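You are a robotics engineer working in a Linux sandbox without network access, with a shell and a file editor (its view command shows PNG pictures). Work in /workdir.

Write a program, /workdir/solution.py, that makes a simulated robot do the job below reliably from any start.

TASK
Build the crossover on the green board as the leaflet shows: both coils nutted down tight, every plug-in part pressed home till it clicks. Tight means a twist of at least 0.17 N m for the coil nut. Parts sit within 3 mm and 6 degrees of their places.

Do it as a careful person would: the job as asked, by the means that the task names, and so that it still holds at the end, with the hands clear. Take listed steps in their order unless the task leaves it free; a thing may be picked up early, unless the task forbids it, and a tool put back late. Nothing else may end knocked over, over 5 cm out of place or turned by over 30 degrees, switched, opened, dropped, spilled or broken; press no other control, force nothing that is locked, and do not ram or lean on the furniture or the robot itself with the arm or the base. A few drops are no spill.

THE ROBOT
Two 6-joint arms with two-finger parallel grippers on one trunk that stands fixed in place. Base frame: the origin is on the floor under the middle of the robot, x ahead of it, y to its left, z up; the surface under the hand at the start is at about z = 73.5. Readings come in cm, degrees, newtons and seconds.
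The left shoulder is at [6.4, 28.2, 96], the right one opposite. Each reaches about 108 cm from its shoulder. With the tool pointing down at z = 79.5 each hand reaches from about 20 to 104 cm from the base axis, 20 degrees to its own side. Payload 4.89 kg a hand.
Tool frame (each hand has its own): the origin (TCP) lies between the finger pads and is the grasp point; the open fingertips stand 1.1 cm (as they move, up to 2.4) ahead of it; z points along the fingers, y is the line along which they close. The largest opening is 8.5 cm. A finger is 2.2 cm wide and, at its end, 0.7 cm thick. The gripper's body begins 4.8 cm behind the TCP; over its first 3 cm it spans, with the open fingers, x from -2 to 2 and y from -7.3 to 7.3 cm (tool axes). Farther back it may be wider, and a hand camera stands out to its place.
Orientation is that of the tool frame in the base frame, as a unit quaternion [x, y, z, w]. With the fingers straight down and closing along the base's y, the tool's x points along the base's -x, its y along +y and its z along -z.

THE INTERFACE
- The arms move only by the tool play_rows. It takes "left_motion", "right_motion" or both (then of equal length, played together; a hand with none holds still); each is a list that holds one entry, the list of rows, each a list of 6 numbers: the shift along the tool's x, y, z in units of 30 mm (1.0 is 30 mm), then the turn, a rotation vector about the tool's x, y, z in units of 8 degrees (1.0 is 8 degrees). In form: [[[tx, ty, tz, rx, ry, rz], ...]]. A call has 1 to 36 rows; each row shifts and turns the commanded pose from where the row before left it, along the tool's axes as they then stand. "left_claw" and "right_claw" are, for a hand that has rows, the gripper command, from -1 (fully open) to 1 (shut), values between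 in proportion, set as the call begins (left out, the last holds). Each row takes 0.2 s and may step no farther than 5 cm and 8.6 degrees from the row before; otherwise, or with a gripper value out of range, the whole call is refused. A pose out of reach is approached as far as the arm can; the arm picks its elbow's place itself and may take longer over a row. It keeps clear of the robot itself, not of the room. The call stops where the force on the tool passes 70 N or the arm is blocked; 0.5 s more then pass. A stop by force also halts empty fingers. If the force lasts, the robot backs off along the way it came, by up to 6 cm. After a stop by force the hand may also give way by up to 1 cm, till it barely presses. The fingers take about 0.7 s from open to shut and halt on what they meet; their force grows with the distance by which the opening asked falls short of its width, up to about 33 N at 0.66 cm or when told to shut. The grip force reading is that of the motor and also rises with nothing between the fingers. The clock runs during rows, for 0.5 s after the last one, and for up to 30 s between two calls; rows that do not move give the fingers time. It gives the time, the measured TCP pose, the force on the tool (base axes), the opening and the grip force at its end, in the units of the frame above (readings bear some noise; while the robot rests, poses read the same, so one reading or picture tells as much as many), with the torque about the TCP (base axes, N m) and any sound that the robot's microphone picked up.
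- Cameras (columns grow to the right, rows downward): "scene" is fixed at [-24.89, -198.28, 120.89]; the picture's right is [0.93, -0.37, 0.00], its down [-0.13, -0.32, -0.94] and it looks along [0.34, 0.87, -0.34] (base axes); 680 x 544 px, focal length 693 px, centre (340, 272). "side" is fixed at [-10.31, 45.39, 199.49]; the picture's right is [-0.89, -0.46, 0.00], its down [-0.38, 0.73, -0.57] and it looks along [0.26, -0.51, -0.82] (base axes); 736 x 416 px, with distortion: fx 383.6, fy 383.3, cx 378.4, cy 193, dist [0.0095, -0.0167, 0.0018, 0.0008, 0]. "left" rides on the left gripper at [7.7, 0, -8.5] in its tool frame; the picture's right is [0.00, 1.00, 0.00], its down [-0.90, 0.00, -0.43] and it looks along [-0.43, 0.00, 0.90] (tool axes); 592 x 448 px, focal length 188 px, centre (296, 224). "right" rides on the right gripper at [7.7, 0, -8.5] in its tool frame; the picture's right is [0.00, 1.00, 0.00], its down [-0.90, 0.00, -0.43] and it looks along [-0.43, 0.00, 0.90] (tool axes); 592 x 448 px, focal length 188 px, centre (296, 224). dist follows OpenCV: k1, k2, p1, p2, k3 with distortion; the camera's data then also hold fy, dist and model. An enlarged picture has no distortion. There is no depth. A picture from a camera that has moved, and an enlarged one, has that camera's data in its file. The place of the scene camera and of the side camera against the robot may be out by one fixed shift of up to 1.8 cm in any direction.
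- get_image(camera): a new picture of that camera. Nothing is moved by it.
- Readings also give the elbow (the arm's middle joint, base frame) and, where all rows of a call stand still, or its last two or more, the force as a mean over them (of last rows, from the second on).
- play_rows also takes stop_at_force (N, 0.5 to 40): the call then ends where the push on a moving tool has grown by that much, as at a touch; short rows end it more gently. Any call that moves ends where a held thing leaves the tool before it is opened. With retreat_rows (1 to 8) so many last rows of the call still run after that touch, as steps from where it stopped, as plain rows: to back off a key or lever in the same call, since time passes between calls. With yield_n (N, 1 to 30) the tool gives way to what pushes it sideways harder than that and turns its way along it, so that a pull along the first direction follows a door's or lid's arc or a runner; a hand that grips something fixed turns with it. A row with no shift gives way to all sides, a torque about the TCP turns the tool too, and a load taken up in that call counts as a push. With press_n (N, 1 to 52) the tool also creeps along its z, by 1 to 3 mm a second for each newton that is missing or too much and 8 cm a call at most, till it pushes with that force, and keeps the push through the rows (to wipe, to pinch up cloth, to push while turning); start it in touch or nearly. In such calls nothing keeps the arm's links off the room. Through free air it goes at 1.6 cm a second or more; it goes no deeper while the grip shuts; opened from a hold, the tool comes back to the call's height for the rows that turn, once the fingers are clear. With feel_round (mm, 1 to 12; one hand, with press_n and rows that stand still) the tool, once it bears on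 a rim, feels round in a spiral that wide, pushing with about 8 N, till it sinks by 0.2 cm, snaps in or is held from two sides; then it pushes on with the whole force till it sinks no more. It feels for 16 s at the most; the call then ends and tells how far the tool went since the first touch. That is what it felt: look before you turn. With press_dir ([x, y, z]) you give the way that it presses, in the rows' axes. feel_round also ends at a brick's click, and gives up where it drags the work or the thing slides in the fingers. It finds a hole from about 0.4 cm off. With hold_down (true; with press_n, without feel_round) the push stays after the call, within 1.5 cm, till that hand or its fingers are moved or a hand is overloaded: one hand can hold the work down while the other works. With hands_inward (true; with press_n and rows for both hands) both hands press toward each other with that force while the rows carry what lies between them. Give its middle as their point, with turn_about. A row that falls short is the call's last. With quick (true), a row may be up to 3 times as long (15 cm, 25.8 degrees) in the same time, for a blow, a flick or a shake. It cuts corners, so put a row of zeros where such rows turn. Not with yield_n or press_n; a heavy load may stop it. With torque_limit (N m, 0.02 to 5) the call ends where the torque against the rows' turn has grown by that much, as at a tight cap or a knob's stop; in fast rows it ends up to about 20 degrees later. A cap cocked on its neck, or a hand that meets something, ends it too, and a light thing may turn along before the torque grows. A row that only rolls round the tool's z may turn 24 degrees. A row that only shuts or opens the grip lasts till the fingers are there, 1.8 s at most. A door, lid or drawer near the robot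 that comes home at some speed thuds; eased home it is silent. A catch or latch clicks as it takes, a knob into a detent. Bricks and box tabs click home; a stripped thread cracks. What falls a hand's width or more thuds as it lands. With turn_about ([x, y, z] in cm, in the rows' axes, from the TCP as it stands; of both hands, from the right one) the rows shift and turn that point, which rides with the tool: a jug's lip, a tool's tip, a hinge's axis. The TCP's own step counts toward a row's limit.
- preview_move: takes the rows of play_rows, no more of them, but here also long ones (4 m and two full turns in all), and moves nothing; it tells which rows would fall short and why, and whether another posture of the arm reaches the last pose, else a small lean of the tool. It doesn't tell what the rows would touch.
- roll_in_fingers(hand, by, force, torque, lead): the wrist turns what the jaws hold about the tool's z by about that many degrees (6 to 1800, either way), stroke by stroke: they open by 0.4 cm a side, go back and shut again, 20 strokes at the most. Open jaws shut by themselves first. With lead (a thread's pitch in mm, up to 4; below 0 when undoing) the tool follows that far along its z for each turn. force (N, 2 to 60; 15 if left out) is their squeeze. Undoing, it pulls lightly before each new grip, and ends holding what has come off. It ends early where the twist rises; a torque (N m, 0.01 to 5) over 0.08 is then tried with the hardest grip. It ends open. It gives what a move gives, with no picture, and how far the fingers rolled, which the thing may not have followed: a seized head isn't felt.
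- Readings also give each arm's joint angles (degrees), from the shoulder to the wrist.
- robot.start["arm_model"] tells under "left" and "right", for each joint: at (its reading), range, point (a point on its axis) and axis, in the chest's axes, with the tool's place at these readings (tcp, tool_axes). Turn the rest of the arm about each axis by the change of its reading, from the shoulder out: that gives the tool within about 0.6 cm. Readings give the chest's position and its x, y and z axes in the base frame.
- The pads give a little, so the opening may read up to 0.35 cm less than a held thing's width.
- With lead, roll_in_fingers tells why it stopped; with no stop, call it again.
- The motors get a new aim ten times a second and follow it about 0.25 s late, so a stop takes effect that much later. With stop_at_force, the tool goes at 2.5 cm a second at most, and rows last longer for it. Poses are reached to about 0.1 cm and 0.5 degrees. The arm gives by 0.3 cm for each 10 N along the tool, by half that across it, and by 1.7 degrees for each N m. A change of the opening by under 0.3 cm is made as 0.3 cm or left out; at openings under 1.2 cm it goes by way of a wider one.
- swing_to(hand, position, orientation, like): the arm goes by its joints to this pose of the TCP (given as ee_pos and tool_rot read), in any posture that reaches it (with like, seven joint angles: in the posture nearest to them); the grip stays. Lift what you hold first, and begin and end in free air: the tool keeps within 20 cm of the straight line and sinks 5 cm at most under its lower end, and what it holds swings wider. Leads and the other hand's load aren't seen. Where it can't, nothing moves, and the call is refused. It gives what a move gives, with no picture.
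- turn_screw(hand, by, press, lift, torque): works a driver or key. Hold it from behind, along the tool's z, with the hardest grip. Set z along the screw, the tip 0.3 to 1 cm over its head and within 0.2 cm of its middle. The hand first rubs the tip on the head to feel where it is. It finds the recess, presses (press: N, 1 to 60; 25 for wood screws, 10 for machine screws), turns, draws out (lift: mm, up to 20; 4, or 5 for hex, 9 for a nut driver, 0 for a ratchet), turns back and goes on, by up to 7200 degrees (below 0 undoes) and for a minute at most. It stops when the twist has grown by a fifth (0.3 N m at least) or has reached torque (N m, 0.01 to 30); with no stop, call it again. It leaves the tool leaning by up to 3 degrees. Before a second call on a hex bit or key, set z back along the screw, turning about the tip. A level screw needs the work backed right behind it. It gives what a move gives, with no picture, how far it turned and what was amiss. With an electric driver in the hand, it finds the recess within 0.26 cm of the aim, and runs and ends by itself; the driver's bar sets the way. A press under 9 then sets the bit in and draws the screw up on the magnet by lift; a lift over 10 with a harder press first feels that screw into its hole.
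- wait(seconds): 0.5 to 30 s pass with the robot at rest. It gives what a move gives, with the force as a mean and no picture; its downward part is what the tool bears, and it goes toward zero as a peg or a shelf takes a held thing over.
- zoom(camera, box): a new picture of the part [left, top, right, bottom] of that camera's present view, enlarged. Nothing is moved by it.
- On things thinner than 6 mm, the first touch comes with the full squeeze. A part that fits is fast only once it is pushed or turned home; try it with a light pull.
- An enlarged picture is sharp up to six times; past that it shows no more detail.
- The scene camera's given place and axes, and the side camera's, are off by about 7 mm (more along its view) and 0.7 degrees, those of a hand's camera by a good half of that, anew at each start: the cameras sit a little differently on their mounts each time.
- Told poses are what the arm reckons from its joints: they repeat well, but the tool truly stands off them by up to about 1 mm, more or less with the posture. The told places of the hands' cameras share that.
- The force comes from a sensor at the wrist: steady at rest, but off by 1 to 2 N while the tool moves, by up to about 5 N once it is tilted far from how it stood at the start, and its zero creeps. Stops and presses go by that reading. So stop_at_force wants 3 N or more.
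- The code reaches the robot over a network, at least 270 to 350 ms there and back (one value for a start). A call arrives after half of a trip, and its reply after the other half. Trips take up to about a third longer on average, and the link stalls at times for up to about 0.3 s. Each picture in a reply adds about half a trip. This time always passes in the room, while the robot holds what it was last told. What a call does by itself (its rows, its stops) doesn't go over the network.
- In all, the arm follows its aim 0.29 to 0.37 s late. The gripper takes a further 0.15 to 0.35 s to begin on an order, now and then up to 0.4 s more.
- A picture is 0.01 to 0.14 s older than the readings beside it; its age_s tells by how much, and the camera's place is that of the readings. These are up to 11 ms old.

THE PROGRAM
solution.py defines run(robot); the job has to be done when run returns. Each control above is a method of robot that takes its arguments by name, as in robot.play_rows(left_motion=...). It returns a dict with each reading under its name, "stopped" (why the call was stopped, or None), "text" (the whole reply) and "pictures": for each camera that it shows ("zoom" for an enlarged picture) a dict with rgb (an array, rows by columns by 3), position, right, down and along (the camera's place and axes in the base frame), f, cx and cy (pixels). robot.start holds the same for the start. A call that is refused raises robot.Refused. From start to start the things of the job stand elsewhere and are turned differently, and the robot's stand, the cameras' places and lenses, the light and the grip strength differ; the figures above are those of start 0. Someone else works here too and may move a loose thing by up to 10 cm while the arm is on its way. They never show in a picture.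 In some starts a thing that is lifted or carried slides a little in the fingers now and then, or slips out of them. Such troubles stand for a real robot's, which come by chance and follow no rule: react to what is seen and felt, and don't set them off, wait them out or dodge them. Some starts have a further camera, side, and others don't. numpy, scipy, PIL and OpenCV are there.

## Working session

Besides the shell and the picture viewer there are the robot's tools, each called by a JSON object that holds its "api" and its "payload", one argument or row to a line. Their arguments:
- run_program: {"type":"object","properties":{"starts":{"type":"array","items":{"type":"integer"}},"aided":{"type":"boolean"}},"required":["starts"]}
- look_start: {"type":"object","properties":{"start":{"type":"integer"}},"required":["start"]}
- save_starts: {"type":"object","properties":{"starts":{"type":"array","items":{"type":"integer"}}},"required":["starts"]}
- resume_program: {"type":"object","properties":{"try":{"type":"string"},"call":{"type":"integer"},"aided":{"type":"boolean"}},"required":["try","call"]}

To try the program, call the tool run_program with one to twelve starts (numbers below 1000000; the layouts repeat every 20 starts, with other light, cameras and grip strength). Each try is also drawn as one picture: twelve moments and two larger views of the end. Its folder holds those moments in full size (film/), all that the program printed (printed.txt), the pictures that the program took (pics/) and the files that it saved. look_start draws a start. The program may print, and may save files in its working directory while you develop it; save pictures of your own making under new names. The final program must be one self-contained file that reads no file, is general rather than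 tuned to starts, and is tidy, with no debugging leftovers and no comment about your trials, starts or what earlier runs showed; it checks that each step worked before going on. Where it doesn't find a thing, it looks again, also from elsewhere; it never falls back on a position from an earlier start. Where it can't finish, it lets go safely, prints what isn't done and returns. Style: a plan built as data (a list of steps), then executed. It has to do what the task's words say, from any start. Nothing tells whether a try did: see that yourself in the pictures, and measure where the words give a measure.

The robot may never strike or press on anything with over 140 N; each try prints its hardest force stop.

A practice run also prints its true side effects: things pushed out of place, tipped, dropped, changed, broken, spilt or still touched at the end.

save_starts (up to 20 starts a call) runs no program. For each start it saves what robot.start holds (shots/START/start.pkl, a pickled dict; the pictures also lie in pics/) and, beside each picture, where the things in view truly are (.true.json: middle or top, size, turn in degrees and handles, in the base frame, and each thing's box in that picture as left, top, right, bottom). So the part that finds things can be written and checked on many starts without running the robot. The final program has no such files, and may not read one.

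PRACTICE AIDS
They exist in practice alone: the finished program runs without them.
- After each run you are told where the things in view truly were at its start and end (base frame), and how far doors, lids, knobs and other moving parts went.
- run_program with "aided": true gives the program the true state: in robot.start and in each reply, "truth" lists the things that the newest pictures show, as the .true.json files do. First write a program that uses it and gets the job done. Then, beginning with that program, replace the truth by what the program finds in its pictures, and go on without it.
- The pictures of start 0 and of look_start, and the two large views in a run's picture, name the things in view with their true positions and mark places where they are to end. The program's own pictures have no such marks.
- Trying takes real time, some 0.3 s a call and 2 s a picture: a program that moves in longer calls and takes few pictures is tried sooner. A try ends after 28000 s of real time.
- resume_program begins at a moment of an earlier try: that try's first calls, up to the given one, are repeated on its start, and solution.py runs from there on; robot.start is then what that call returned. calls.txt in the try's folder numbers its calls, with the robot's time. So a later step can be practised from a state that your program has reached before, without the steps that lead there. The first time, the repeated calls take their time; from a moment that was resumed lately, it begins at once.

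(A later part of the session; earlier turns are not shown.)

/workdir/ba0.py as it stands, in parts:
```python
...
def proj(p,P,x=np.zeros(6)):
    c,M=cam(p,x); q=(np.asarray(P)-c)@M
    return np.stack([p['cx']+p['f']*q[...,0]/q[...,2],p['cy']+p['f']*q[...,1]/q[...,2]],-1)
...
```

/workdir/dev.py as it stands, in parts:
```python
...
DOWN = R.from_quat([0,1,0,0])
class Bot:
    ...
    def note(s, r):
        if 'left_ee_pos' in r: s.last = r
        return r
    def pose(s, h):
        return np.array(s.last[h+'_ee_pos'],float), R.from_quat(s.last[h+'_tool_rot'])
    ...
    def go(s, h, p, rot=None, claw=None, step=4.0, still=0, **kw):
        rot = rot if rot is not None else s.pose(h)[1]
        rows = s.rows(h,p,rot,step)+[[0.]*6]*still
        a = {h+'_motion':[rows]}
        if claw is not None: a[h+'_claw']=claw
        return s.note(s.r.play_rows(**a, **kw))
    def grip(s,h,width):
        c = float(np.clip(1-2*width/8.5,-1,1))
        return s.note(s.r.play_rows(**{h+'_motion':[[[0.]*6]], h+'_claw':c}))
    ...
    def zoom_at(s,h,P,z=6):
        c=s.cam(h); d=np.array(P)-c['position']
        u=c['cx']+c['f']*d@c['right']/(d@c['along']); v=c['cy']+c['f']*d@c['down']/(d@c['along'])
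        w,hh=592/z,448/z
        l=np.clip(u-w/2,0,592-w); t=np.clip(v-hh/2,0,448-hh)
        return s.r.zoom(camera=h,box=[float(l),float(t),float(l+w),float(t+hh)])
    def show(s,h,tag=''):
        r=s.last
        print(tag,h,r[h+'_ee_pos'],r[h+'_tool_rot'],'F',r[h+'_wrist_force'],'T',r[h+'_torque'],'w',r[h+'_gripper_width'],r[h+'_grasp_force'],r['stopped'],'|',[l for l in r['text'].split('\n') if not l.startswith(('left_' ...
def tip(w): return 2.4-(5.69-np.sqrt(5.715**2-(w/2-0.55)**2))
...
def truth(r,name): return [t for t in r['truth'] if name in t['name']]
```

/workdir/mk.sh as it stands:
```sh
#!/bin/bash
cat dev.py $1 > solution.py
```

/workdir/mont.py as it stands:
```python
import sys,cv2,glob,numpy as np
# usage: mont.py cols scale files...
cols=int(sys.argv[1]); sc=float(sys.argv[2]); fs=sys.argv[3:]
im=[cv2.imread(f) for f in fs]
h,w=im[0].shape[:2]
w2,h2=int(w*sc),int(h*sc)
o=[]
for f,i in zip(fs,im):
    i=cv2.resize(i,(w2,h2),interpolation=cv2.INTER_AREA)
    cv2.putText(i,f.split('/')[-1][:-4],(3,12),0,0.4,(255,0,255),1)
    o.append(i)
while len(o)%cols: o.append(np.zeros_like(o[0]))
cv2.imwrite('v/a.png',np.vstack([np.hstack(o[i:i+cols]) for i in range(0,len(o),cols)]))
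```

{"api": "resume_program", "payload": {
  "try": "runs/004_start0",
  "call": 34,
  "aided": true
}}

```text
start 0: the program ran to its end; ended at 141 s after 52 calls; force stops 0; side effects: none; picture: runs/005_start0/film.png
truly, at the start (base frame, cm): large copper coil middle [47.0, 44.0, 74.9], turned 177.0 degrees; small copper coil middle [67.0, 31.5, 74.5], turned -60.0 degrees; large capacitor middle [71.8, -8.6, 74.9], turned -42.0 degrees; medium capacitor middle [45.6, -20.1, 74.4], turned 107.0 degrees; small capacitor middle [47.2, -11.0, 74.2], turned -33.0 degrees; power resistor middle [67.5, -34.3, 74.1], turned -40.0 degrees; power resistor middle [47.9, 0.9, 74.1], turned -1.0 degrees; link plug middle [60.7, -35.1, 74.1], turned 71.0 degrees; link plug middle [47.9, -25.7, 74.1], turned 0.0 degrees; coil nut middle [44.6, 9.5, 74.1], turned -161.0 degrees; coil nut middle [55.2, 25.8, 74.1], turned -25.0 degrees; leaflet middle [86.6, -16.5, 86.8], turned -91.0 degrees; bass port middle [55.0, 61.0, 75.7], turned -90.0 degrees; control knob middle [62.5, 58.5, 74.3], turned -90.0 degrees
truly, at the end (base frame, cm): large copper coil middle [47.0, 44.0, 74.9], turned 177.0 degrees; small copper coil middle [67.0, 31.5, 74.5], turned -60.0 degrees; large capacitor middle [71.8, -8.6, 74.9], turned -42.0 degrees; medium capacitor middle [66.7, 3.2, 76.0], turned -90.0 degrees; small capacitor middle [47.2, -11.0, 74.2], turned -33.0 degrees; power resistor middle [67.5, -34.3, 74.1], turned -40.0 degrees; power resistor middle [47.9, 0.9, 74.1], turned -1.0 degrees; link plug middle [60.7, -35.1, 74.1], turned 71.0 degrees; link plug middle [47.9, -25.7, 74.1], turned 0.0 degrees; coil nut middle [44.6, 9.5, 74.1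], turned -161.0 degrees; coil nut middle [55.2, 25.8, 74.1], turned -25.0 degrees; leaflet middle [86.6, -16.5, 86.8], turned -91.0 degrees; diffuser chart middle [91.1, 28.0, 86.8], turned 90.0 degrees
along as the tool got
(-0.25, 0) [-0.24  0.03  1.24] [0.5, 0.0, 0.2] stopped in row 6 (left hand): the force on the tool changed by as much as was asked; the commanded pose now lies on the row's line, as far along as the tool got
(0, 0.15) [-0.01  0.12  0.52] [0.7, -0.2, 0.2] None
(0, 0.25) [0.04 0.21 0.53] [-0.6, -1.3, 0.2] stopped in row 10 (left hand): the force on the tool changed by as much as was asked; the commanded pose now lies on the row's line, as far along as the tool got
(0, -0.15) [ 0.01 -0.12  1.25] [0.1, 0.0, 0.6] stopped in row 6 (left hand): the force on the tool changed by as much as was asked; the commanded pose now lies on the row's line, as far along as the tool got
(0, -0.25) [ 0.   -0.25  1.27] [-0.2, -0.2, 0.2] stopped in row 6 (left hand): the force on the tool changed by as much as was asked; the commanded pose now lies on the row's line, as far along as the tool got
 left [66.62, 3.26, 79.11] [0.708, -0.707, 0.0, -0.003] F [-0.1, 3.6, 1.3] T [0.18, -0.01, -0.01] w 1.8 32.9 None | ["left joints allow a turn about the tool's z of: [280.0, -60.0]"]
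6 left [66.64, 3.28, 78.96] [0.708, -0.707, 0.001, -0.002] F [-1.4, 4.0, 6.6] T [0.16, -0.01, -0.01] w 1.8 33.1 None | ["left joints allow a turn about the tool's z of: [280.0, -60.0]"]
10 left [66.65, 3.27, 78.95] [0.708, -0.707, 0.001, -0.002] F [-2.2, 4.5, 10.7] T [0.19, 0.06, -0.01] w 1.8 32.7 None | ["left joints allow a turn about the tool's z of: [280.0, -60.0]"]
15 left [66.67, 3.27, 78.94] [0.708, -0.707, 0.001, -0.002] F [-3.2, 5.2, 14.6] T [0.2, 0.06, -0.03] w 1.8 32.6 None | ["left joints allow a turn about the tool's z of: [280.0, -60.0]"]
20 left [66.65, 3.31, 78.85] [0.708, -0.707, 0.001, -0.001] F [-5.1, 6.3, 18.6] T [0.06, 0.01, -0.04] w 1.8 32.9 None | ["left joints allow a turn about the tool's z of: [280.0, -60.0]", 'heard: snap']
25 left [66.65, 3.31, 78.85] [-0.707, 0.707, 0.001, 0.001] F [-7.2, 7.7, 25.2] T [0.07, 0.07, -0.06] w 1.8 32.7 None | ["left joints allow a turn about the tool's z of: [280.0, -60.0]"]
30 left [66.65, 3.3, 78.84] [0.708, -0.707, -0.001, -0.001] F [-8.3, 8.0, 31.1] T [0.17, 0.15, -0.03] w 1.8 32.6 None | ["left joints allow a turn about the tool's z of: [280.0, -60.0]"]
[{'name': 'medium capacitor', 'centre': [66.7, 3.2, 76.0], 'size': [3.6, 1.8, 3.7], 'yaw': -90.0, 'tilt': 0, 'foot_top_z': [74.1, 77.8]}]
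[{'name': 'medium capacitor', 'centre': [66.7, 3.2, 76.0], 'size': [3.6, 1.8, 3.7], 'yaw': -90.0, 'tilt': 0, 'foot_top_z': [74.1, 77.8]}]
```

```bash
cd /workdir; cut -c1-110 runs/005_start0/printed.txt | head -12; python3 mont.py 3 0.7 $(ls runs/005_start0/pics/*zoom*.png | tail -3)
```

```text
 left [66.62, 3.17, 84.51] [0.708, -0.706, -0.002, 0.003] F [-0.1, -0.2, -0.1] T [0.04, -0.04, -0.01] w 1.8 32
 left [66.7, 3.16, 80.51] [0.708, -0.707, 0.004, 0.001] F [0.1, 0.1, 0.1] T [0.0, 0.01, 0.01] w 1.8 32.3 None 
(0, 0) [0.02 0.08 1.06] [0.3, 2.4, 1.4] stopped in row 7 (left hand): the force on the tool changed by as much
(0.15, 0) [0.18 0.01 1.25] [0.1, -0.2, 0.6] stopped in row 6 (left hand): the force on the tool changed by as 
(0.25, 0) [ 0.28 -0.02  1.24] [-0.3, 0.0, 0.1] stopped in row 6 (left hand): the force on the tool changed by 
(-0.15, 0) [-0.1   0.05  1.13] [0.6, 0.5, -0.2] stopped in row 6 (left hand): the force on the tool changed by
(-0.25, 0) [-0.24  0.03  1.24] [0.5, 0.0, 0.2] stopped in row 6 (left hand): the force on the tool changed by 
(0, 0.15) [-0.01  0.12  0.52] [0.7, -0.2, 0.2] None
(0, 0.25) [0.04 0.21 0.53] [-0.6, -1.3, 0.2] stopped in row 10 (left hand): the force on the tool changed by a
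(0, -0.15) [ 0.01 -0.12  1.25] [0.1, 0.0, 0.6] stopped in row 6 (left hand): the force on the tool changed by 
(0, -0.25) [ 0.   -0.25  1.27] [-0.2, -0.2, 0.2] stopped in row 6 (left hand): the force on the tool changed b
 left [66.62, 3.26, 79.11] [0.708, -0.707, 0.0, -0.003] F [-0.1, 3.6, 1.3] T [0.18, -0.01, -0.01] w 1.8 32.9 N
```

View /workdir/v/a.png

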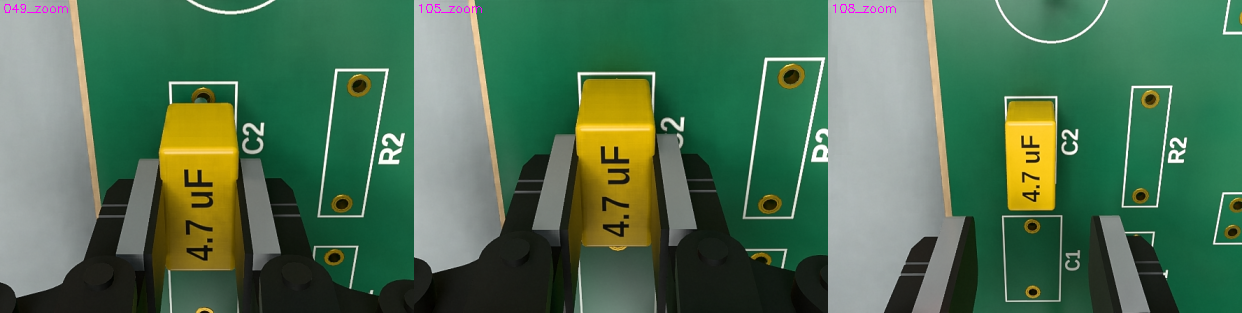

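```bash
cd /workdir; cat > g1.py <<'EOF'
from ba0 import *
x=pickle.load(open('x0.pkl','rb')); z=x[6]; x=x[:6]
xs=np.arange(51,76,.03); ys=np.arange(-11,26,.03)
G=np.stack([*np.meshgrid(xs,ys,indexing='ij'),np.full((len(xs),len(ys)),z)],-1)
ims=[]
for r,p in D:
    uv=(proj(p,G,x)-.5).astype(np.float32)
    im=cv2.remap(p['rgb'],uv[...,0],uv[...,1],cv2.INTER_LINEAR).astype(float)
    im[im.max(2)<30]=np.nan
    ims.append(im)
m=np.nan_to_num(np.nanmedian(ims,0)).astype(np.uint8)
g=(m[...,1].astype(float)-m[...,0])/(m[...,1]+m[...,0].astype(float)+10)
mk=g>.15
print('x edges',xs[np.where(mk.mean(1)>.3)[0][[0,-1]]],'y',ys[np.where(mk.mean(0)>.25)[0][[0,-1]]])
for c,r0 in [((65.7,16.2),2.8),((65.9,-3.1),2.1)]:
    P=np.array([*c,z]); a=np.linspace(0,2*np.pi,64,endpoint=False); rr=np.linspace(r0-.5,r0+.5,60)
    for it in range(3):
        Q=P+np.stack([np.outer(np.cos(a),rr),np.outer(np.sin(a),rr),np.zeros((64,60))],-1)
        s=ni.map_coordinates(ni.gaussian_filter(m[...,2].astype(float),1.5),[(Q[...,0]-51)/.03,(Q[...,1]+11)/.03],order=1); re=rr[s.argmax(1)]
        f=least_squares(lambda x:x[0]*np.cos(a)+x[1]*np.sin(a)+x[2]-re,[0,0,r0],loss='cauchy',f_scale=.02); P=P+[f.x[0],f.x[1],0]
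    print(P,f.x[2])
cv2.imwrite('v/a.png',m[:,:,::-1])
EOF
python3 g1.py 2>&1 | grep -v -i warn
```

```text
  m=np.nan_to_num(np.nanmedian(ims,0)).astype(np.uint8)
x edges [54.78 70.26] y [-6.53 20.35]
[65.7360323  16.18224601 75.0112595 ] 2.82439813863235
[65.94978281 -3.12644944 75.0112595 ] 2.1239905709922846
```

View /workdir/v/a.png

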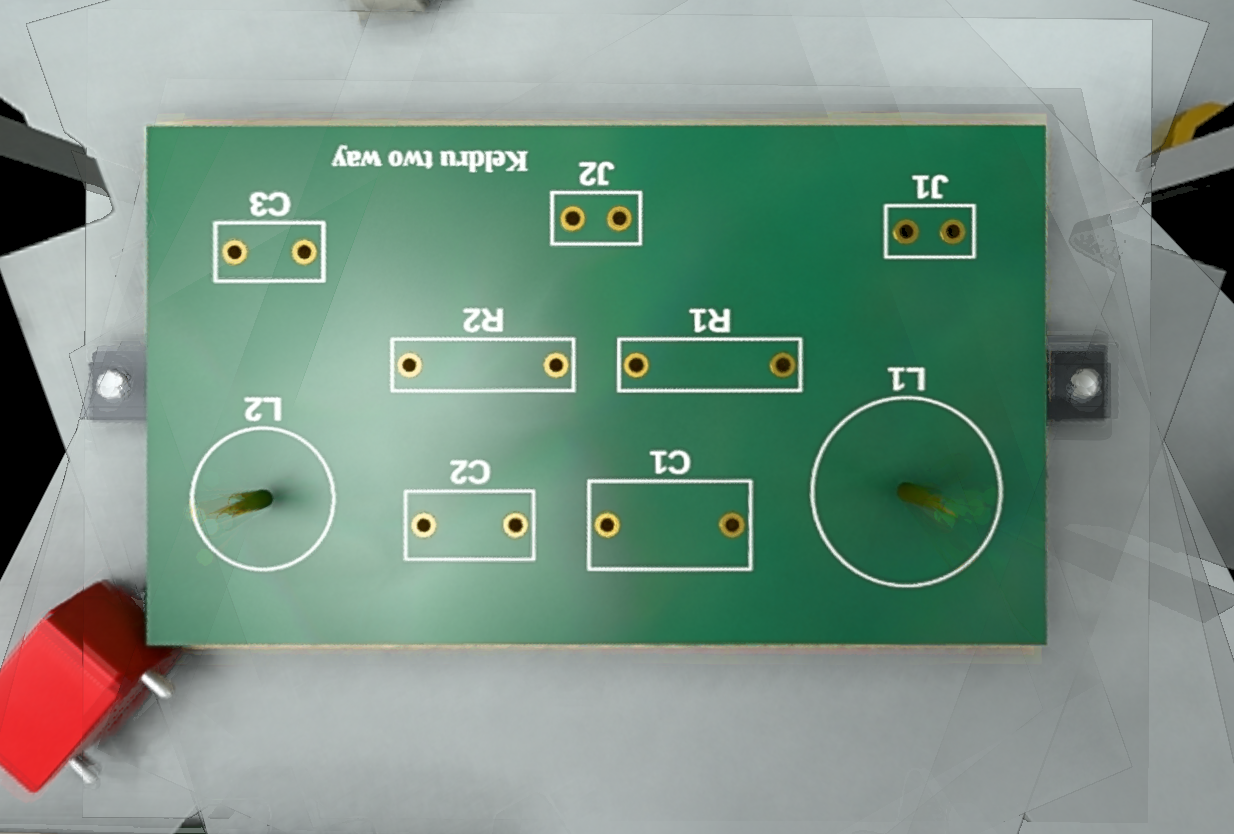

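```bash
cd /workdir
cat > e4.py <<'EOF'
def run(robot):
    b=Bot(robot)
    T=DOWN
    b.go('right',[50,-30,100])
    L1=np.array([65.68,16.28,0])
    p=np.array([47,44,73.5+.4+tip(5.4)])
    b.go('left',p+[4,0,7],T); b.zoom_at('left',[47,44,75],4)
    b.go('left',p+[0,0,5],T,claw=1-2*7.5/8.5); b.go('left',p,T,step=1.5); b.grip('left',0); b.show('left')
    b.go('left',p+[0,0,9],T)
    q=L1+[0,0,p[2]+1.55]
    b.go('left',q+[0,0,7],T); z=b.zoom_at('left',q+[0,0,5],2.5); print(truth(z,'large cop'))
    for d in (.35,.2):
        b.go('left',q+[d,0,5],T)
        b.go('left',q+[d,0,3],T,step=.15,stop_at_force=4); b.show('left',d)
        b.go('left',b.pose('left')[0]*[1,1,0]+[0,0,q[2]+5],T)
    b.go('left',q+[0,0,5],T)
    b.go('left',q+[0,0,-.5],T,step=.3,stop_at_force=6); b.show('left')
    b.grip('left',7.5); b.go('left',q+[0,0,8],T); z=b.zoom_at('left',q,3); print(truth(z,'large cop'))
    p=np.array([55.2,25.8,73.5+.25+tip(2.5)])
    b.go('left',p+[0,0,9],T,claw=1-2*4.5/8.5);b.go('left',p+[0,0,3],T); b.go('left',p,T,step=1.5); b.grip('left',0); b.show('left')
    b.go('left',p+[0,0,9],T)
    q=L1+[0,0,p[2]+1.55+2.8]
    b.go('left',q+[0,0,3],T); z=b.zoom_at('left',q+[0,0,1],4); print(truth(z,'nut'))
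    b.go('left',q+[0,0,-.3],T,step=.15,stop_at_force=4); b.show('left'); print(b.pose('left')[0]-q)
    z=b.zoom_at('left',q+[0,0,-1],4); print(truth(z,'nut'))
    for i in range(4):
        r=b.note(robot.roll_in_fingers(hand='left',by=720,force=20,torque=.25,lead=1.0)); b.show('left'); print(b.pose('left')[0]-q, r['time_s'])
        z=b.zoom_at('left',q+[0,0,-1],4); print(truth(z,'nut'))
EOF
./mk.sh e4.py
```

```text
(no output)
```

{"api": "run_program", "payload": {
  "starts": [0],
  "aided": true
}}

```text
start 0: the program ran to its end; ended at 224 s after 37 calls; force stops 0; side effects: none; picture: runs/006_start0/film.png
truly, at the start (base frame, cm): large copper coil middle [47.0, 44.0, 74.9], turned 177.0 degrees; small copper coil middle [67.0, 31.5, 74.5], turned -60.0 degrees; large capacitor middle [71.8, -8.6, 74.9], turned -42.0 degrees; medium capacitor middle [45.6, -20.1, 74.4], turned 107.0 degrees; small capacitor middle [47.2, -11.0, 74.2], turned -33.0 degrees; power resistor middle [67.5, -34.3, 74.1], turned -40.0 degrees; power resistor middle [47.9, 0.9, 74.1], turned -1.0 degrees; link plug middle [60.7, -35.1, 74.1], turned 71.0 degrees; link plug middle [47.9, -25.7, 74.1], turned 0.0 degrees; coil nut middle [44.6, 9.5, 74.1], turned -161.0 degrees; coil nut middle [55.2, 25.8, 74.1], turned -25.0 degrees; leaflet middle [86.6, -16.5, 86.8], turned -91.0 degrees; bass port middle [55.0, 61.0, 75.7], turned -90.0 degrees; control knob middle [62.5, 58.5, 74.3], turned -90.0 degrees
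truly, at the end (base frame, cm): large copper coil middle [65.6, 16.3, 76.5], turned 177.0 degrees; small copper coil middle [67.0, 31.5, 74.5], turned -60.0 degrees; large capacitor middle [71.8, -8.6, 74.9], turned -42.0 degrees; medium capacitor middle [45.6, -20.1, 74.4], turned 107.0 degrees; small capacitor middle [47.2, -11.0, 74.2], turned -33.0 degrees; power resistor middle [67.5, -34.3, 74.1], turned -40.0 degrees; power resistor middle [47.9, 0.9, 74.1], turned -1.0 degrees; link plug middle [60.7, -35.1, 74.1], turned 71.0 degrees; link plug middle [47.9, -25.7, 74.1], turned 0.0 degrees; coil nut middle [44.6, 9.5, 74.1], turned -161.0 degrees; coil nut middle [65.7, 16.3, 78.5], turned -44.0 degrees; diffuser chart middle [91.1, 28.0, 86.8], turned 90.0 degrees; leaflet middle [86.6, -16.5, 86.8], turned -91.0 degrees; control knob middle [68.5, 58.5, 74.3], turned -90.0 degrees; control knob middle [62.5, 58.5, 74.3], turned -90.0 degrees; birch diffuser block middle [109.5, 24.5, 77.0], turned 87.0 degrees
e tool got | ["left joints allow a turn about the tool's z of: [180.0, -160.0]", "stopped in row 17 (left hand): the force on the tool changed by as much as was asked; the commanded pose now lies on the row's line, as far along as the tool got"]
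[0.01       0.01       0.66803165]
[{'name': 'coil nut', 'centre': [44.6, 9.5, 74.1], 'size': [2.5, 2.5, 1.3], 'yaw': -161.0, 'tilt': 0, 'foot_top_z': [73.5, 74.8]}, {'name': 'coil nut', 'centre': [65.7, 16.3, 79.1], 'size': [2.5, 2.5, 1.3], 'yaw': -22.0, 'tilt': 0, 'foot_top_z': [78.5, 79.8]}]
 left [65.66, 16.27, 81.01] [-0.003, 1.0, 0.006, 0.001] F [-0.1, 0.2, 0.0] T [-0.01, -0.02, -0.02] w 3.53 0.1 None | ['fingers rolled: 720.0', 'strokes: 6']
[-0.02       -0.01        0.52803165] 104.6
[{'name': 'coil nut', 'centre': [44.6, 9.5, 74.1], 'size': [2.5, 2.5, 1.3], 'yaw': -161.0, 'tilt': 0, 'foot_top_z': [73.5, 74.8]}, {'name': 'coil nut', 'centre': [65.7, 16.3, 78.9], 'size': [2.5, 2.5, 1.3], 'yaw': -22.0, 'tilt': 0, 'foot_top_z': [78.3, 79.6]}]
 left [65.61, 16.25, 80.95] [-0.003, 1.0, 0.01, 0.001] F [-0.3, -0.1, -0.4] T [0.03, -0.05, -0.02] w 3.53 0.1 None | ['fingers rolled: 720.0', 'strokes: 6']
[-0.07       -0.03        0.46803165] 156.8
[{'name': 'coil nut', 'centre': [44.6, 9.5, 74.1], 'size': [2.5, 2.5, 1.3], 'yaw': -161.0, 'tilt': 0, 'foot_top_z': [73.5, 74.8]}, {'name': 'coil nut', 'centre': [65.7, 16.3, 78.7], 'size': [2.5, 2.5, 1.3], 'yaw': -22.0, 'tilt': 0, 'foot_top_z': [78.1, 79.4]}]
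 left [65.64, 16.25, 80.86] [-0.006, 1.0, 0.016, 0.0] F [-0.9, 0.0, -0.5] T [0.01, -0.13, -0.02] w 3.53 0.1 None | ['fingers rolled: 720.0', 'strokes: 6']
[-0.04       -0.03        0.37803165] 209.5
[{'name': 'coil nut', 'centre': [44.6, 9.5, 74.1], 'size': [2.5, 2.5, 1.3], 'yaw': -161.0, 'tilt': 0, 'foot_top_z': [73.5, 74.8]}, {'name': 'coil nut', 'centre': [65.7, 16.3, 78.5], 'size': [2.5, 2.5, 1.3], 'yaw': -22.0, 'tilt': 0, 'foot_top_z': [77.9, 79.2]}]
 left [65.66, 16.24, 80.86] [0.175, 0.984, 0.014, -0.005] F [-1.0, 0.3, -0.4] T [-0.02, -0.15, -0.02] w 3.53 0.1 the twist at the wrist rose to the torque asked for | ['fingers rolled: 9.0', 'strokes: 2', 'stopped: the twist at the wrist rose to the torque asked for']
[-0.02       -0.04        0.37803165] 223.2
[{'name': 'coil nut', 'centre': [44.6, 9.5, 74.1], 'size': [2.5, 2.5, 1.3], 'yaw': -161.0, 'tilt': 0, 'foot_top_z': [73.5, 74.8]}, {'name': 'coil nut', 'centre': [65.7, 16.3, 78.5], 'size': [2.5, 2.5, 1.3], 'yaw': -44.0, 'tilt': 0, 'foot_top_z': [77.9, 79.2]}]
```

```bash
cd /workdir; cut -c1-150 runs/006_start0/printed.txt | head -9; python3 mont.py 3 0.7 $(ls runs/006_start0/pics/*zoom*.png | sed -n '1,5p;9p')
```

```text
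 left [47.05, 44.0, 75.85] [0.003, 1.0, 0.0, -0.002] F [0.2, 0.5, 0.3] T [-0.05, 0.0, 0.0] w 5.4 32.0 None | ["left joints allow a turn about the tool
[{'name': 'large copper coil', 'centre': [65.6, 16.3, 83.5], 'size': [5.4, 5.4, 2.8], 'yaw': 177.0, 'tilt': 0, 'foot_top_z': [82.1, 85.0]}]
0.35 left [66.13, 16.34, 81.03] [0.003, 1.0, 0.0, 0.0] F [-0.1, 0.1, -2.0] T [0.01, -0.02, 0.0] w 5.4 33.0 stopped in row 13 (left hand): the force on
0.2 left [65.89, 16.3, 80.96] [-0.001, 1.0, 0.0, 0.0] F [-0.2, 0.0, -1.9] T [0.01, -0.05, -0.01] w 5.4 32.4 stopped in row 13 (left hand): the force o
 left [65.7, 16.28, 77.44] [-0.001, 1.0, 0.002, -0.002] F [1.0, -0.5, -1.8] T [0.05, -0.09, 0.02] w 5.4 32.8 stopped in row 19 (left hand): the force 
[{'name': 'large copper coil', 'centre': [65.6, 16.3, 76.5], 'size': [5.4, 5.4, 2.8], 'yaw': 177.0, 'tilt': 0, 'foot_top_z': [75.1, 77.9]}]
 left [55.21, 25.8, 76.12] [0.002, 1.0, -0.002, -0.002] F [0.2, -0.2, 0.4] T [0.02, 0.02, -0.01] w 2.33 32.1 None | ["left joints allow a turn about t
[{'name': 'coil nut', 'centre': [44.6, 9.5, 74.1], 'size': [2.5, 2.5, 1.3], 'yaw': -161.0, 'tilt': 0, 'foot_top_z': [73.5, 74.8]}, {'name': 'coil nut'
 left [65.69, 16.29, 81.15] [0.002, 1.0, -0.001, 0.001] F [0.7, 0.2, 0.3] T [-0.1, 0.06, -0.01] w 2.33 33.1 stopped in row 17 (left hand): the force o
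```

View /workdir/v/a.png

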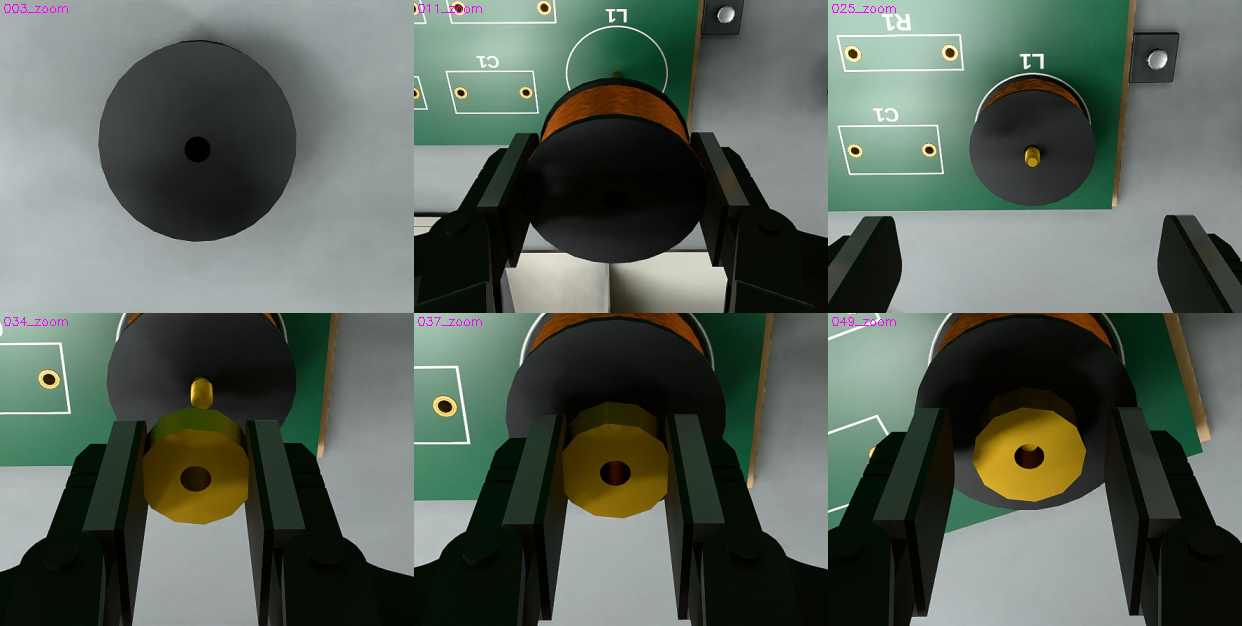

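```bash
cd /workdir
mkdir -p src; cat > src/a_base.py <<'EOF'
"""Build the crossover on the green board, in the order of the leaflet.

The left hand sets the coils and nuts and plugs the parts in.  The right hand picks each plug-in
part off the table by its ends and hands it over, so that its pins point along the left tool.
Lengths are in cm and angles in degrees; a pose is a 4 x 4 matrix in the base frame.
"""
from dataclasses import dataclass

import cv2
import numpy as np
from scipy import ndimage
from scipy.optimize import least_squares
from scipy.spatial.transform import Rotation


# ---------------------------------------------------------------- the kit

@dataclass(frozen=True)
class Kind:
    """A kind of part.  Its frame lies in the middle of its body; any pins point along -z."""
    name: str
    colour: str
    size: tuple          # of the body, along x, y and z
    pitch: float = 0.0   # from pin to pin, along x
    bore: float = 0.0    # round parts have a hole of this width along z


LARGE_COIL = Kind("large coil", "black", (5.4, 5.4, 2.8), bore=0.68)
SMALL_COIL = Kind("small coil", "black", (4.0, 4.0, 2.0), bore=0.68)
NUT = Kind("coil nut", "yellow", (2.46, 2.46, 1.3), bore=0.64)
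RESISTOR = Kind("resistor", "white", (5.2, 1.3, 2.0), pitch=4.4)
LARGE_CAPACITOR = Kind("large capacitor", "red", (4.6, 2.4, 3.2), pitch=3.75)
MEDIUM_CAPACITOR = Kind("medium capacitor", "yellow", (3.6, 1.8, 2.7), pitch=2.75)
SMALL_CAPACITOR = Kind("small capacitor", "blue", (3.0, 1.5, 2.3), pitch=2.1)
LINK = Kind("link plug", "orange", (2.4, 1.3, 2.4), pitch=1.4)
HOLDER = Kind("wooden holder", "wood", (17.5, 15.0, 1.6))
PIN_LENGTH, PIN_RADIUS = 1.0, 0.2

# The board's frame lies in the middle of its top, with y along its long side.
BOARD_SIZE = (15.6, 27.0, 1.6)
PLACES = {
    "L1": (LARGE_COIL, (3.2, 9.3)), "L2": (SMALL_COIL, (3.4, -10.0)),
    "R1": (RESISTOR, (-0.6, 3.4)), "R2": (RESISTOR, (-0.6, -3.4)),
    "C1": (LARGE_CAPACITOR, (4.2, 2.2)), "C2": (MEDIUM_CAPACITOR, (4.2, -3.8)),
    "C3": (SMALL_CAPACITOR, (-4.0, -9.8)),
    "J1": (LINK, (-4.6, 10.0)), "J2": (LINK, (-5.0, 0.0)),
}
SOCKETS = np.array([(x, y + side * kind.pitch / 2, 0.0) for kind, (x, y) in PLACES.values()
                    if kind.pitch for side in (-1, 1)])
SOCKET_RADIUS = 0.37

# ---------------------------------------------------------------- the robot

TABLE_Z = 73.5
MAX_OPENING = 8.5
CAMERA_PLACE = np.array([7.68, 0.0, -8.43])
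CAMERA_AXES = np.array([[0.0, -0.9026, -0.4305], [1.0, 0.0, 0.0], [0.0, -0.4305, 0.9026]])
DOWN = np.diag([-1.0, 1.0, -1.0])
UP = np.array([0.0, 0.0, 1.0])
STILL = [0.0] * 6


class Failed(Exception):
    """A try at a step did not work."""


# ---------------------------------------------------------------- geometry

def pose(position=(0, 0, 0), axes=np.eye(3)):
    result = np.eye(4)
    result[:3, :3], result[:3, 3] = axes, position
    return result


def turn(axis, degrees):
    return Rotation.from_euler(axis, degrees, degrees=True).as_matrix()


def nudged(frame, step):
    """The frame after a shift and a rotation vector (radians), both in its own axes."""
    return frame @ pose(step[:3], Rotation.from_rotvec(step[3:]).as_matrix())


def difference(a, b):
    """The step that nudges frame a to frame b."""
    relative = np.linalg.inv(a) @ b
    return np.r_[relative[:3, 3], Rotation.from_matrix(relative[:3, :3]).as_rotvec()]


def apply(frame, points):
    return np.asarray(points, float) @ frame[:3, :3].T + frame[:3, 3]


def lifted(frame, height):
    return pose(frame[:3, 3] + height * UP, frame[:3, :3])


def unit(vectors):
    return vectors / (np.linalg.norm(vectors, axis=-1, keepdims=True) + 1e-12)


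def heading(vector):
    return float(np.degrees(np.arctan2(vector[1], vector[0])))


def attitude(yaw=0.0, lean=(0.0, 0.0, 0.0)):
    """Tool axes: pointing down, turned about the vertical, then leant by a rotation vector."""
    return Rotation.from_rotvec(lean, degrees=True).as_matrix() @ turn("z", yaw) @ DOWN


def yaw_and_lean(axes):
    """The arguments of attitude() that give these axes."""
    across = np.cross(-UP, axes[:, 2])
    lean = unit(across) * np.degrees(np.arctan2(np.linalg.norm(across), -axes[2, 2]))
    upright = Rotation.from_rotvec(-lean, degrees=True).as_matrix() @ axes
    return heading(-upright[:, 0]), lean


def fingertip(opening):
    """How far the fingertips stand ahead of the TCP; they swing on links of 5.7 cm."""
    return np.sqrt(5.715 ** 2 - (opening / 2 - 0.55) ** 2) - 3.29


# ---------------------------------------------------------------- pictures

class View:
    """A picture, with the pose of its camera (x right, y down, z along its view)."""

    def __init__(self, picture, camera):
        self.rgb = np.asarray(picture["rgb"], np.float32)
        self.camera = camera
        self.focal = picture["f"]
        self.centre = np.array([picture["cx"], picture["cy"]]) - 0.5

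    @property
    def eye(self):
        return self.camera[:3, 3]

    def project(self, points, camera=None):
        local = apply(np.linalg.inv(self.camera if camera is None else camera), points)
        return self.centre + self.focal * local[..., :2] / np.maximum(local[..., 2:], 1e-3)

    def on_level(self, pixels, z):
        """Where the rays through these pixels meet the level z."""
        flat = (np.asarray(pixels, float) - self.centre) / self.focal
        rays = np.concatenate([flat, np.ones_like(flat[..., :1])], -1) @ self.camera[:3, :3].T
        return self.eye + rays * (z - self.eye[2]) / np.minimum(rays[..., 2:], -1e-3)

    def holds(self, pixels, margin=1):
        return np.all((pixels >= margin) & (pixels < np.array(self.rgb.shape[1::-1]) - margin), -1)

    def sample(self, pixels, image=None):
        image = self.rgb if image is None else image
        grid = np.asarray(pixels, np.float32).reshape(len(pixels), -1, 2)
        values = cv2.remap(image, grid, None, cv2.INTER_LINEAR, borderMode=cv2.BORDER_REPLICATE)
        return values.reshape(pixels.shape[:-1] + image.shape[2:])

    def from_above(self, frame, half, cell):
        """The frame's xy plane as a picture (rows along x), its points, and which were seen."""
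        x, y = np.meshgrid(*(np.arange(-h, h + cell / 2, cell) for h in half), indexing="ij")
        points = apply(frame, np.stack([x, y, np.zeros_like(x)], -1))
        pixels = self.project(points)
        return self.sample(pixels), points, self.holds(pixels)


# ---------------------------------------------------------------- an arm

class Arm:
    """One arm with its gripper and its hand camera."""

    def __init__(self, robot, side):
        self.robot, self.side = robot, side
        self.outward = 1.0 if side == "left" else -1.0
        self.reply = robot.start
        self.lens = robot.start["pictures"][side]
        self.mount_error = np.zeros(6)
        told = self.told_camera(self.lens)
        self.told_shift = told[:3, 3] - self.pose[:3, 3] - told[:3, :3] @ CAMERA_AXES.T @ CAMERA_PLACE

    def reading(self, name):
        return np.array(self.reply[f"{self.side}_{name}"], float)

    @property
    def pose(self):
        return pose(self.reading("ee_pos"), Rotation.from_quat(self.reading("tool_rot")).as_matrix())

    @property
    def opening(self):
        return float(self.reading("gripper_width"))

    def play(self, rows, opening=None, **options):
        if opening is not None:
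            options[f"{self.side}_claw"] = float(np.clip(1 - 2 * opening / MAX_OPENING, -1, 1))
        options[f"{self.side}_motion"] = [[[float(value) for value in row] for row in rows]]
        self.reply = self.robot.play_rows(**options)
        return self.reply

    def rows_to(self, target, stride):
        """Rows along a straight line; the wrist turns by way of its middle position."""
        start = self.pose
        (yaw0, lean0), (yaw1, lean1) = yaw_and_lean(start[:3, :3]), yaw_and_lean(target[:3, :3])
        way = target[:3, 3] - start[:3, 3]
        angle = abs(yaw1 - yaw0) + np.linalg.norm(lean1 - lean0)
        count = int(np.ceil(max(np.linalg.norm(way) / stride, angle / 8.0, 1)))
        path = [pose(start[:3, 3] + t * way,
                     attitude(yaw0 + t * (yaw1 - yaw0), lean0 + t * (lean1 - lean0)))
                for t in np.linspace(0, 1, count + 1)]
        steps = [difference(a, b) for a, b in zip(path, path[1:])]
        return [np.r_[step[:3] / 3.0, np.degrees(step[3:]) / 8.0] for step in steps]

    def move(self, target, stride=4.0, opening=None, guard=None):
        """Go to the pose.  With a guard (N) a touch ends the move; returns whether it arrived."""
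        rows = self.rows_to(target, stride) + [STILL]
        options = {} if guard is None else {"stop_at_force": guard}
        for first in range(0, len(rows), 36):
            if self.play(rows[first:first + 36], opening, **options)["stopped"]:
                return False
        return True

    def go(self, target, stride=4.0, opening=None, within=1.0):
        """Go through free air, and correct till the tool is that near to the pose."""
        for _ in range(4):
            if not self.move(target, stride, opening):
                raise Failed(f"the {self.side} arm was stopped: {self.reply['stopped']}")
            miss = difference(self.pose, target)
            if np.linalg.norm(miss[:3]) < within and np.linalg.norm(miss[3:]) < 0.08 * within:
                return
        if np.linalg.norm(miss[:3]) > within + 0.3:
            raise Failed(f"the {self.side} arm does not reach {target[:3, 3].round(1)}")

    def grip(self, opening):
        self.play([STILL], opening)

    @staticmethod
    def told_camera(picture):
        axes = np.column_stack([picture["right"], picture["down"], picture["along"]])
        return pose(picture["position"], Rotation.from_matrix(axes).as_matrix())

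    def camera_of(self, picture):
        camera = self.told_camera(picture)
        camera[:3, 3] -= self.told_shift
        return nudged(camera, self.mount_error)

    def look(self, point, span):
        """An enlarged picture that is about span wide at the point."""
        camera = nudged(self.pose @ pose(CAMERA_PLACE, CAMERA_AXES), self.mount_error)
        whole = View(self.lens, camera)
        full = np.array(whole.rgb.shape[1::-1], float)
        depth = max((np.asarray(point) - whole.eye) @ camera[:3, 2], 1.0)
        size = full * np.clip(span * whole.focal / depth / full[0], 1 / 6, 0.98)
        corner = np.clip(whole.project(point) - size / 2, 0, full - size)
        box = [float(value) for value in np.r_[corner, corner + size]]
        picture = self.robot.zoom(camera=self.side, box=box)["pictures"]["zoom"]
        return View(picture, self.camera_of(picture))

    def look_from(self, eye, point, span, yaw=0.0, pitch=0.0):
        axes = turn("z", yaw) @ turn("y", pitch) @ DOWN
        self.go(pose(eye - axes @ CAMERA_PLACE, axes))
        return self.look(point, span)
EOF
cat > src/b_board.py <<'EOF'


# ---------------------------------------------------------------- finding the board

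def greenness(rgb):
    return (rgb[..., 1] - rgb[..., 0]) / (rgb[..., 1] + rgb[..., 0] + 10)


def green_patch(view):
    """A rough frame of the board from a wide view, or None."""
    cell = 0.25
    level = pose([view.eye[0] + 5, view.eye[1], TABLE_Z + BOARD_SIZE[2]])
    rgb, points, seen = view.from_above(level, (35, 50), cell)
    green = seen & (greenness(rgb) > 0.13) & (rgb[..., 1] > 1.05 * rgb[..., 2]) & (rgb[..., 1] > 40)
    labels, count = ndimage.label(ndimage.binary_opening(ndimage.binary_closing(green), iterations=2))
    best, frame = 0.3 * BOARD_SIZE[0] * BOARD_SIZE[1], None
    for label in range(1, count + 1):
        patch = points[labels == label][:, :2].astype(np.float32)
        middle, sides, angle = cv2.minAreaRect(patch)
        area = len(patch) * cell ** 2
        if area > best and max(sides) < 1.25 * BOARD_SIZE[1] and min(sides) < 1.3 * BOARD_SIZE[0]:
            yaw = angle if sides[0] < sides[1] else angle + 90
            best, frame = area, pose([*middle, level[2, 3]], turn("z", (yaw + 90) % 180 - 90))
    return frame


def board_print(cell):
    """The white outlines and the sockets of the board, as seen from above."""
    half = np.array(BOARD_SIZE[:2]) / 2 - 0.6
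    x, y = np.meshgrid(*(np.arange(-h, h + cell / 2, cell) for h in half), indexing="ij")
    ink = np.zeros(x.shape, np.float32)
    for kind, (u, v) in PLACES.values():
        if kind.bore:
            gap = np.hypot(x - u, y - v) - kind.size[0] / 2
        else:
            gap = np.maximum(abs(x - u) - kind.size[1] / 2, abs(y - v) - kind.size[0] / 2)
        ink[abs(gap - 0.125) < 0.07] = 1
    for u, v, _ in SOCKETS:
        ink[abs(np.hypot(x - u, y - v) - 0.29) < 0.09] = 1
    return cv2.GaussianBlur(ink, (0, 0), 0.15 / cell), half


def match_print(view, frame, yaws, reach):
    """The frame near the given one at which the board's print fits the view best."""
    cell = 0.08
    template, half = board_print(cell)
    margin = round(reach / cell) * cell
    best = (0.3, None)
    for yaw in yaws:
        turned = frame @ pose(axes=turn("z", yaw))
        red = view.from_above(turned, half + margin, cell)[0][..., 0]
        ink = cv2.morphologyEx(red, cv2.MORPH_TOPHAT, np.ones((7, 7), np.uint8))
        ink = cv2.GaussianBlur(ink, (0, 0), 0.15 / cell)
        _, score, _, (column, row) = cv2.minMaxLoc(cv2.matchTemplate(ink, template, cv2.TM_CCOEFF_NORMED))
        if score > best[0]:
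            best = (score, turned @ pose([row * cell - margin, column * cell - margin, 0]))
    return best[1]


def socket_pixels(view, frame):
    """The middles of the socket rings that show near their places: {number: pixel}."""
    angles = np.linspace(0, 2 * np.pi, 32, endpoint=False)
    spokes = np.stack([np.cos(angles), np.sin(angles), np.zeros(32)], -1)
    design = np.column_stack([spokes[:, :2], np.ones(32)])
    shifts = np.array([(a, b, 0) for a in np.linspace(-0.4, 0.4, 17) for b in np.linspace(-0.4, 0.4, 17)])
    radii = np.linspace(0.26, 0.48, 23)

    def red(points):
        return view.sample(view.project(apply(frame, points)))[..., 0]

    found = {}
    for number, socket in enumerate(SOCKETS):
        if not view.holds(view.project(apply(frame, socket)), 15):
            continue
        ring, hole = (red(socket + shifts[:, None] + radius * spokes) for radius in (0.29, 0.1))
        middle = socket + shifts[np.argmax(np.percentile(ring, 25, axis=1) - hole.mean(1))]
        for _ in range(2):
            fall = np.clip(-np.diff(red(middle + spokes[:, None] * radii[:, None])), 0, None) ** 2
            fall *= abs(np.arange(22) - fall.argmax(1)[:, None]) < 6
            rim = fall @ (radii[1:] + radii[:-1]) / 2 / (fall.sum(1) + 1e-9)
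            circle = least_squares(lambda c: design @ c - rim, [0, 0, SOCKET_RADIUS], loss="cauchy", f_scale=0.015)
            middle = middle + [*circle.x[:2], 0]
        if np.median(abs(circle.fun)) < 0.015 and abs(circle.x[2] - SOCKET_RADIUS) < 0.05:
            found[number] = view.project(apply(frame, middle))
    return found


def adjust(sightings, frame):
    """The camera's error on its mount and the board's frame that explain the sockets seen."""
    def board(x):
        return frame @ pose(x[6:9], turn("z", np.degrees(x[9])))

    def misses(x):
        pixels = [view.project(apply(board(x), SOCKETS[list(found)]), nudged(view.camera, x[:6]))
                  - list(found.values()) for view, found in sightings]
        means = [miss.mean(0) for miss in pixels]
        # The arm's own error shifts a whole picture, so the mean miss counts once only.
        return np.concatenate([(miss - mean).ravel() / 0.15 for miss, mean in zip(pixels, means)]
                              + [mean / 0.5 for mean in means]
                              + [x[:3] / [0.4, 0.4, 0.8], x[3:6] / np.radians(0.5)])

    solution = least_squares(misses, np.zeros(10), loss="soft_l1")
    return solution.x[:6], board(solution.x), float(np.sqrt(np.mean(solution.fun ** 2)))


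def calibrate(arm, frame):
    """Look at the board from several sides; sets the arm's mount error, returns the board's frame."""
    sightings = []
    stations = [(0, 0, 30), (0, -18, 23), (0, 22, 27), (75, 20, 26), (80, -10, 22),
                (-80, -10, 22), (-75, 20, 26), (0, 5, 20)]
    for yaw, pitch, distance in stations:
        sight = turn("z", yaw) @ turn("y", pitch) @ unit(np.array([0.15, 0, -1]))
        view = arm.look_from(frame[:3, 3] - distance * sight, frame[:3, 3], 33, yaw, pitch)
        if sightings:
            seen = match_print(view, frame, [-1, 0, 1], 2.5)
        else:
            seen = match_print(view, frame, np.r_[-8:9, 172:189], 5.0)
        found = socket_pixels(view, seen) if seen is not None else {}
        if len(found) >= 6:
            frame = frame if sightings else seen
            sightings.append((view, found))
    if len(sightings) < 4:
        raise Failed("the board's sockets were not seen")
    error, frame, scatter = adjust(sightings, frame)
    if scatter > 3:
        raise Failed("the views of the board do not agree")
    arm.mount_error = arm.mount_error + error
    return frame
EOF
cat > mk.sh <<'EOF'
#!/bin/bash
cat src/*.py > core.py
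cat src/*.py $1 > solution.py
EOF
cat > d1.py <<'EOF'


import pickle,time
def run(robot):
    arms={s:Arm(robot,s) for s in ('left','right')}
    out={'cal':{},'close':[],'survey':[],'board':{}}
    global adjust
    adj=adjust
    def spy(s,f):
        r=adj(s,f); out['cal'][cur]=(s,f); print(cur,[len(x[1]) for x in s],r[0][:3].round(2),np.degrees(r[0][3:]).round(2),r[1][:3,3].round(2),round(heading(r[1][:,0]),2),round(r[2],2)); return r
    adjust=spy
    th=robot.start['truth']; out['truth']=th
    L,Rr=arms['left'],arms['right']
    park=lambda a:a.go(pose([45,a.outward*50,102],DOWN))
    park(Rr)
    v=L.look_from(np.array([48,8,114.]),[58,0,75],200); out['wide']=v
    f=green_patch(v); print(f[:3,3].round(1),heading(f[:,0]))
    for a in (L,Rr):
        cur=a.side
        f=calibrate(a,f); out['board'][cur]=f
        for dy in ((10,35) if a is L else (-8,-33)):
            p=f[:3,3]+[-7,dy,-1.6]
            out['survey'].append((cur,a.look_from(p+[-6,0,40],p,62)))
        for t in th:
            if any(k in t['name'] for k in (('copper','coil nut') if a is L else ('capac','resis','link'))):
                p=np.array(t['centre'])+np.r_[np.random.randn(2)*.3,0]; p[2]=74.3
                vs=[a.look_from(p+d,p,12) for d in ([-7,-9,22],[-4,0,22],[-7,9,22])]
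                out['close'].append((t,p,vs))
        park(a)
    for v in [out['wide']]+[x[1] for x in out['survey']]+[v for c in out['close'] for v in c[2]]+[x[0] for c in out['cal'].values() for x in c[0]]:
        v.rgb=v.rgb.astype(np.uint8)
    def plain(o):
        if isinstance(o,View): return dict(_v=1,**o.__dict__)
        if isinstance(o,dict): return {k:plain(v) for k,v in o.items()}
        if isinstance(o,(list,tuple)): return [plain(v) for v in o]
        return o
    pickle.dump(plain(out),open('data.pkl','wb'))
EOF
./mk.sh d1.py; python3 - <<'EOF'
import pickle,sys
sys.path.insert(0,'/workdir')
from core import *
for s in range(20):
    d=pickle.load(open(f'/workdir/shots/{s}/start.pkl','rb'))
    o=[]
    for h in ('left','right'):
        p=d['pictures'][h]; v=View(p,Arm.told_camera(p)); f=green_patch(v)
        o.append(None if f is None else (f[:2,3].round(1).tolist(),round(heading(f[:,0]))))
    print(s,o)
EOF
```

```text
0 [([62.8, 6.5], 0), ([61.8, 8.1], 0)]
1 [([51.8, -2.8], 0), ([52.8, -4.3], 1)]
2 [([52.8, 2.3], 0), ([52.2, 1.8], 0)]
3 [([63.1, 1.7], 1), ([62.6, -1.1], 0)]
4 [([67.6, 6.2], 0), ([67.7, 7.4], 0)]
5 [([67.1, -3.2], 0), ([67.7, -6.1], 0)]
6 [([52.5, -7.4], 0), ([52.2, -9.7], 0)]
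7 [([67.7, 12.3], 0), ([67.8, 11.3], 0)]
8 [([72.6, 2.2], 0), ([72.9, 3.2], 0)]
9 [([57.5, 7.4], 1), ([57.4, 6.6], 1)]
10 [([67.6, 2.6], 0), ([68.5, 2.1], 0)]
11 [([72.0, 12.5], 0), ([73.1, 11.4], 0)]
12 [([72.8, 2.2], 0), ([72.9, 2.3], 0)]
13 [([63.7, 2.8], 0), ([62.9, 2.1], 0)]
14 [([72.5, 11.7], 0), ([73.2, 11.8], 0)]
15 [([67.7, -3.0], 0), ([67.4, -3.9], 0)]
16 [([67.8, -2.4], 0), ([67.4, -3.2], 0)]
17 [([67.7, 2.0], -1), ([67.3, 1.8], 0)]
18 [([73.1, 7.7], 0), ([72.6, 6.5], 0)]
19 [([62.5, -7.8], 0), ([62.4, -13.6], 0)]
```

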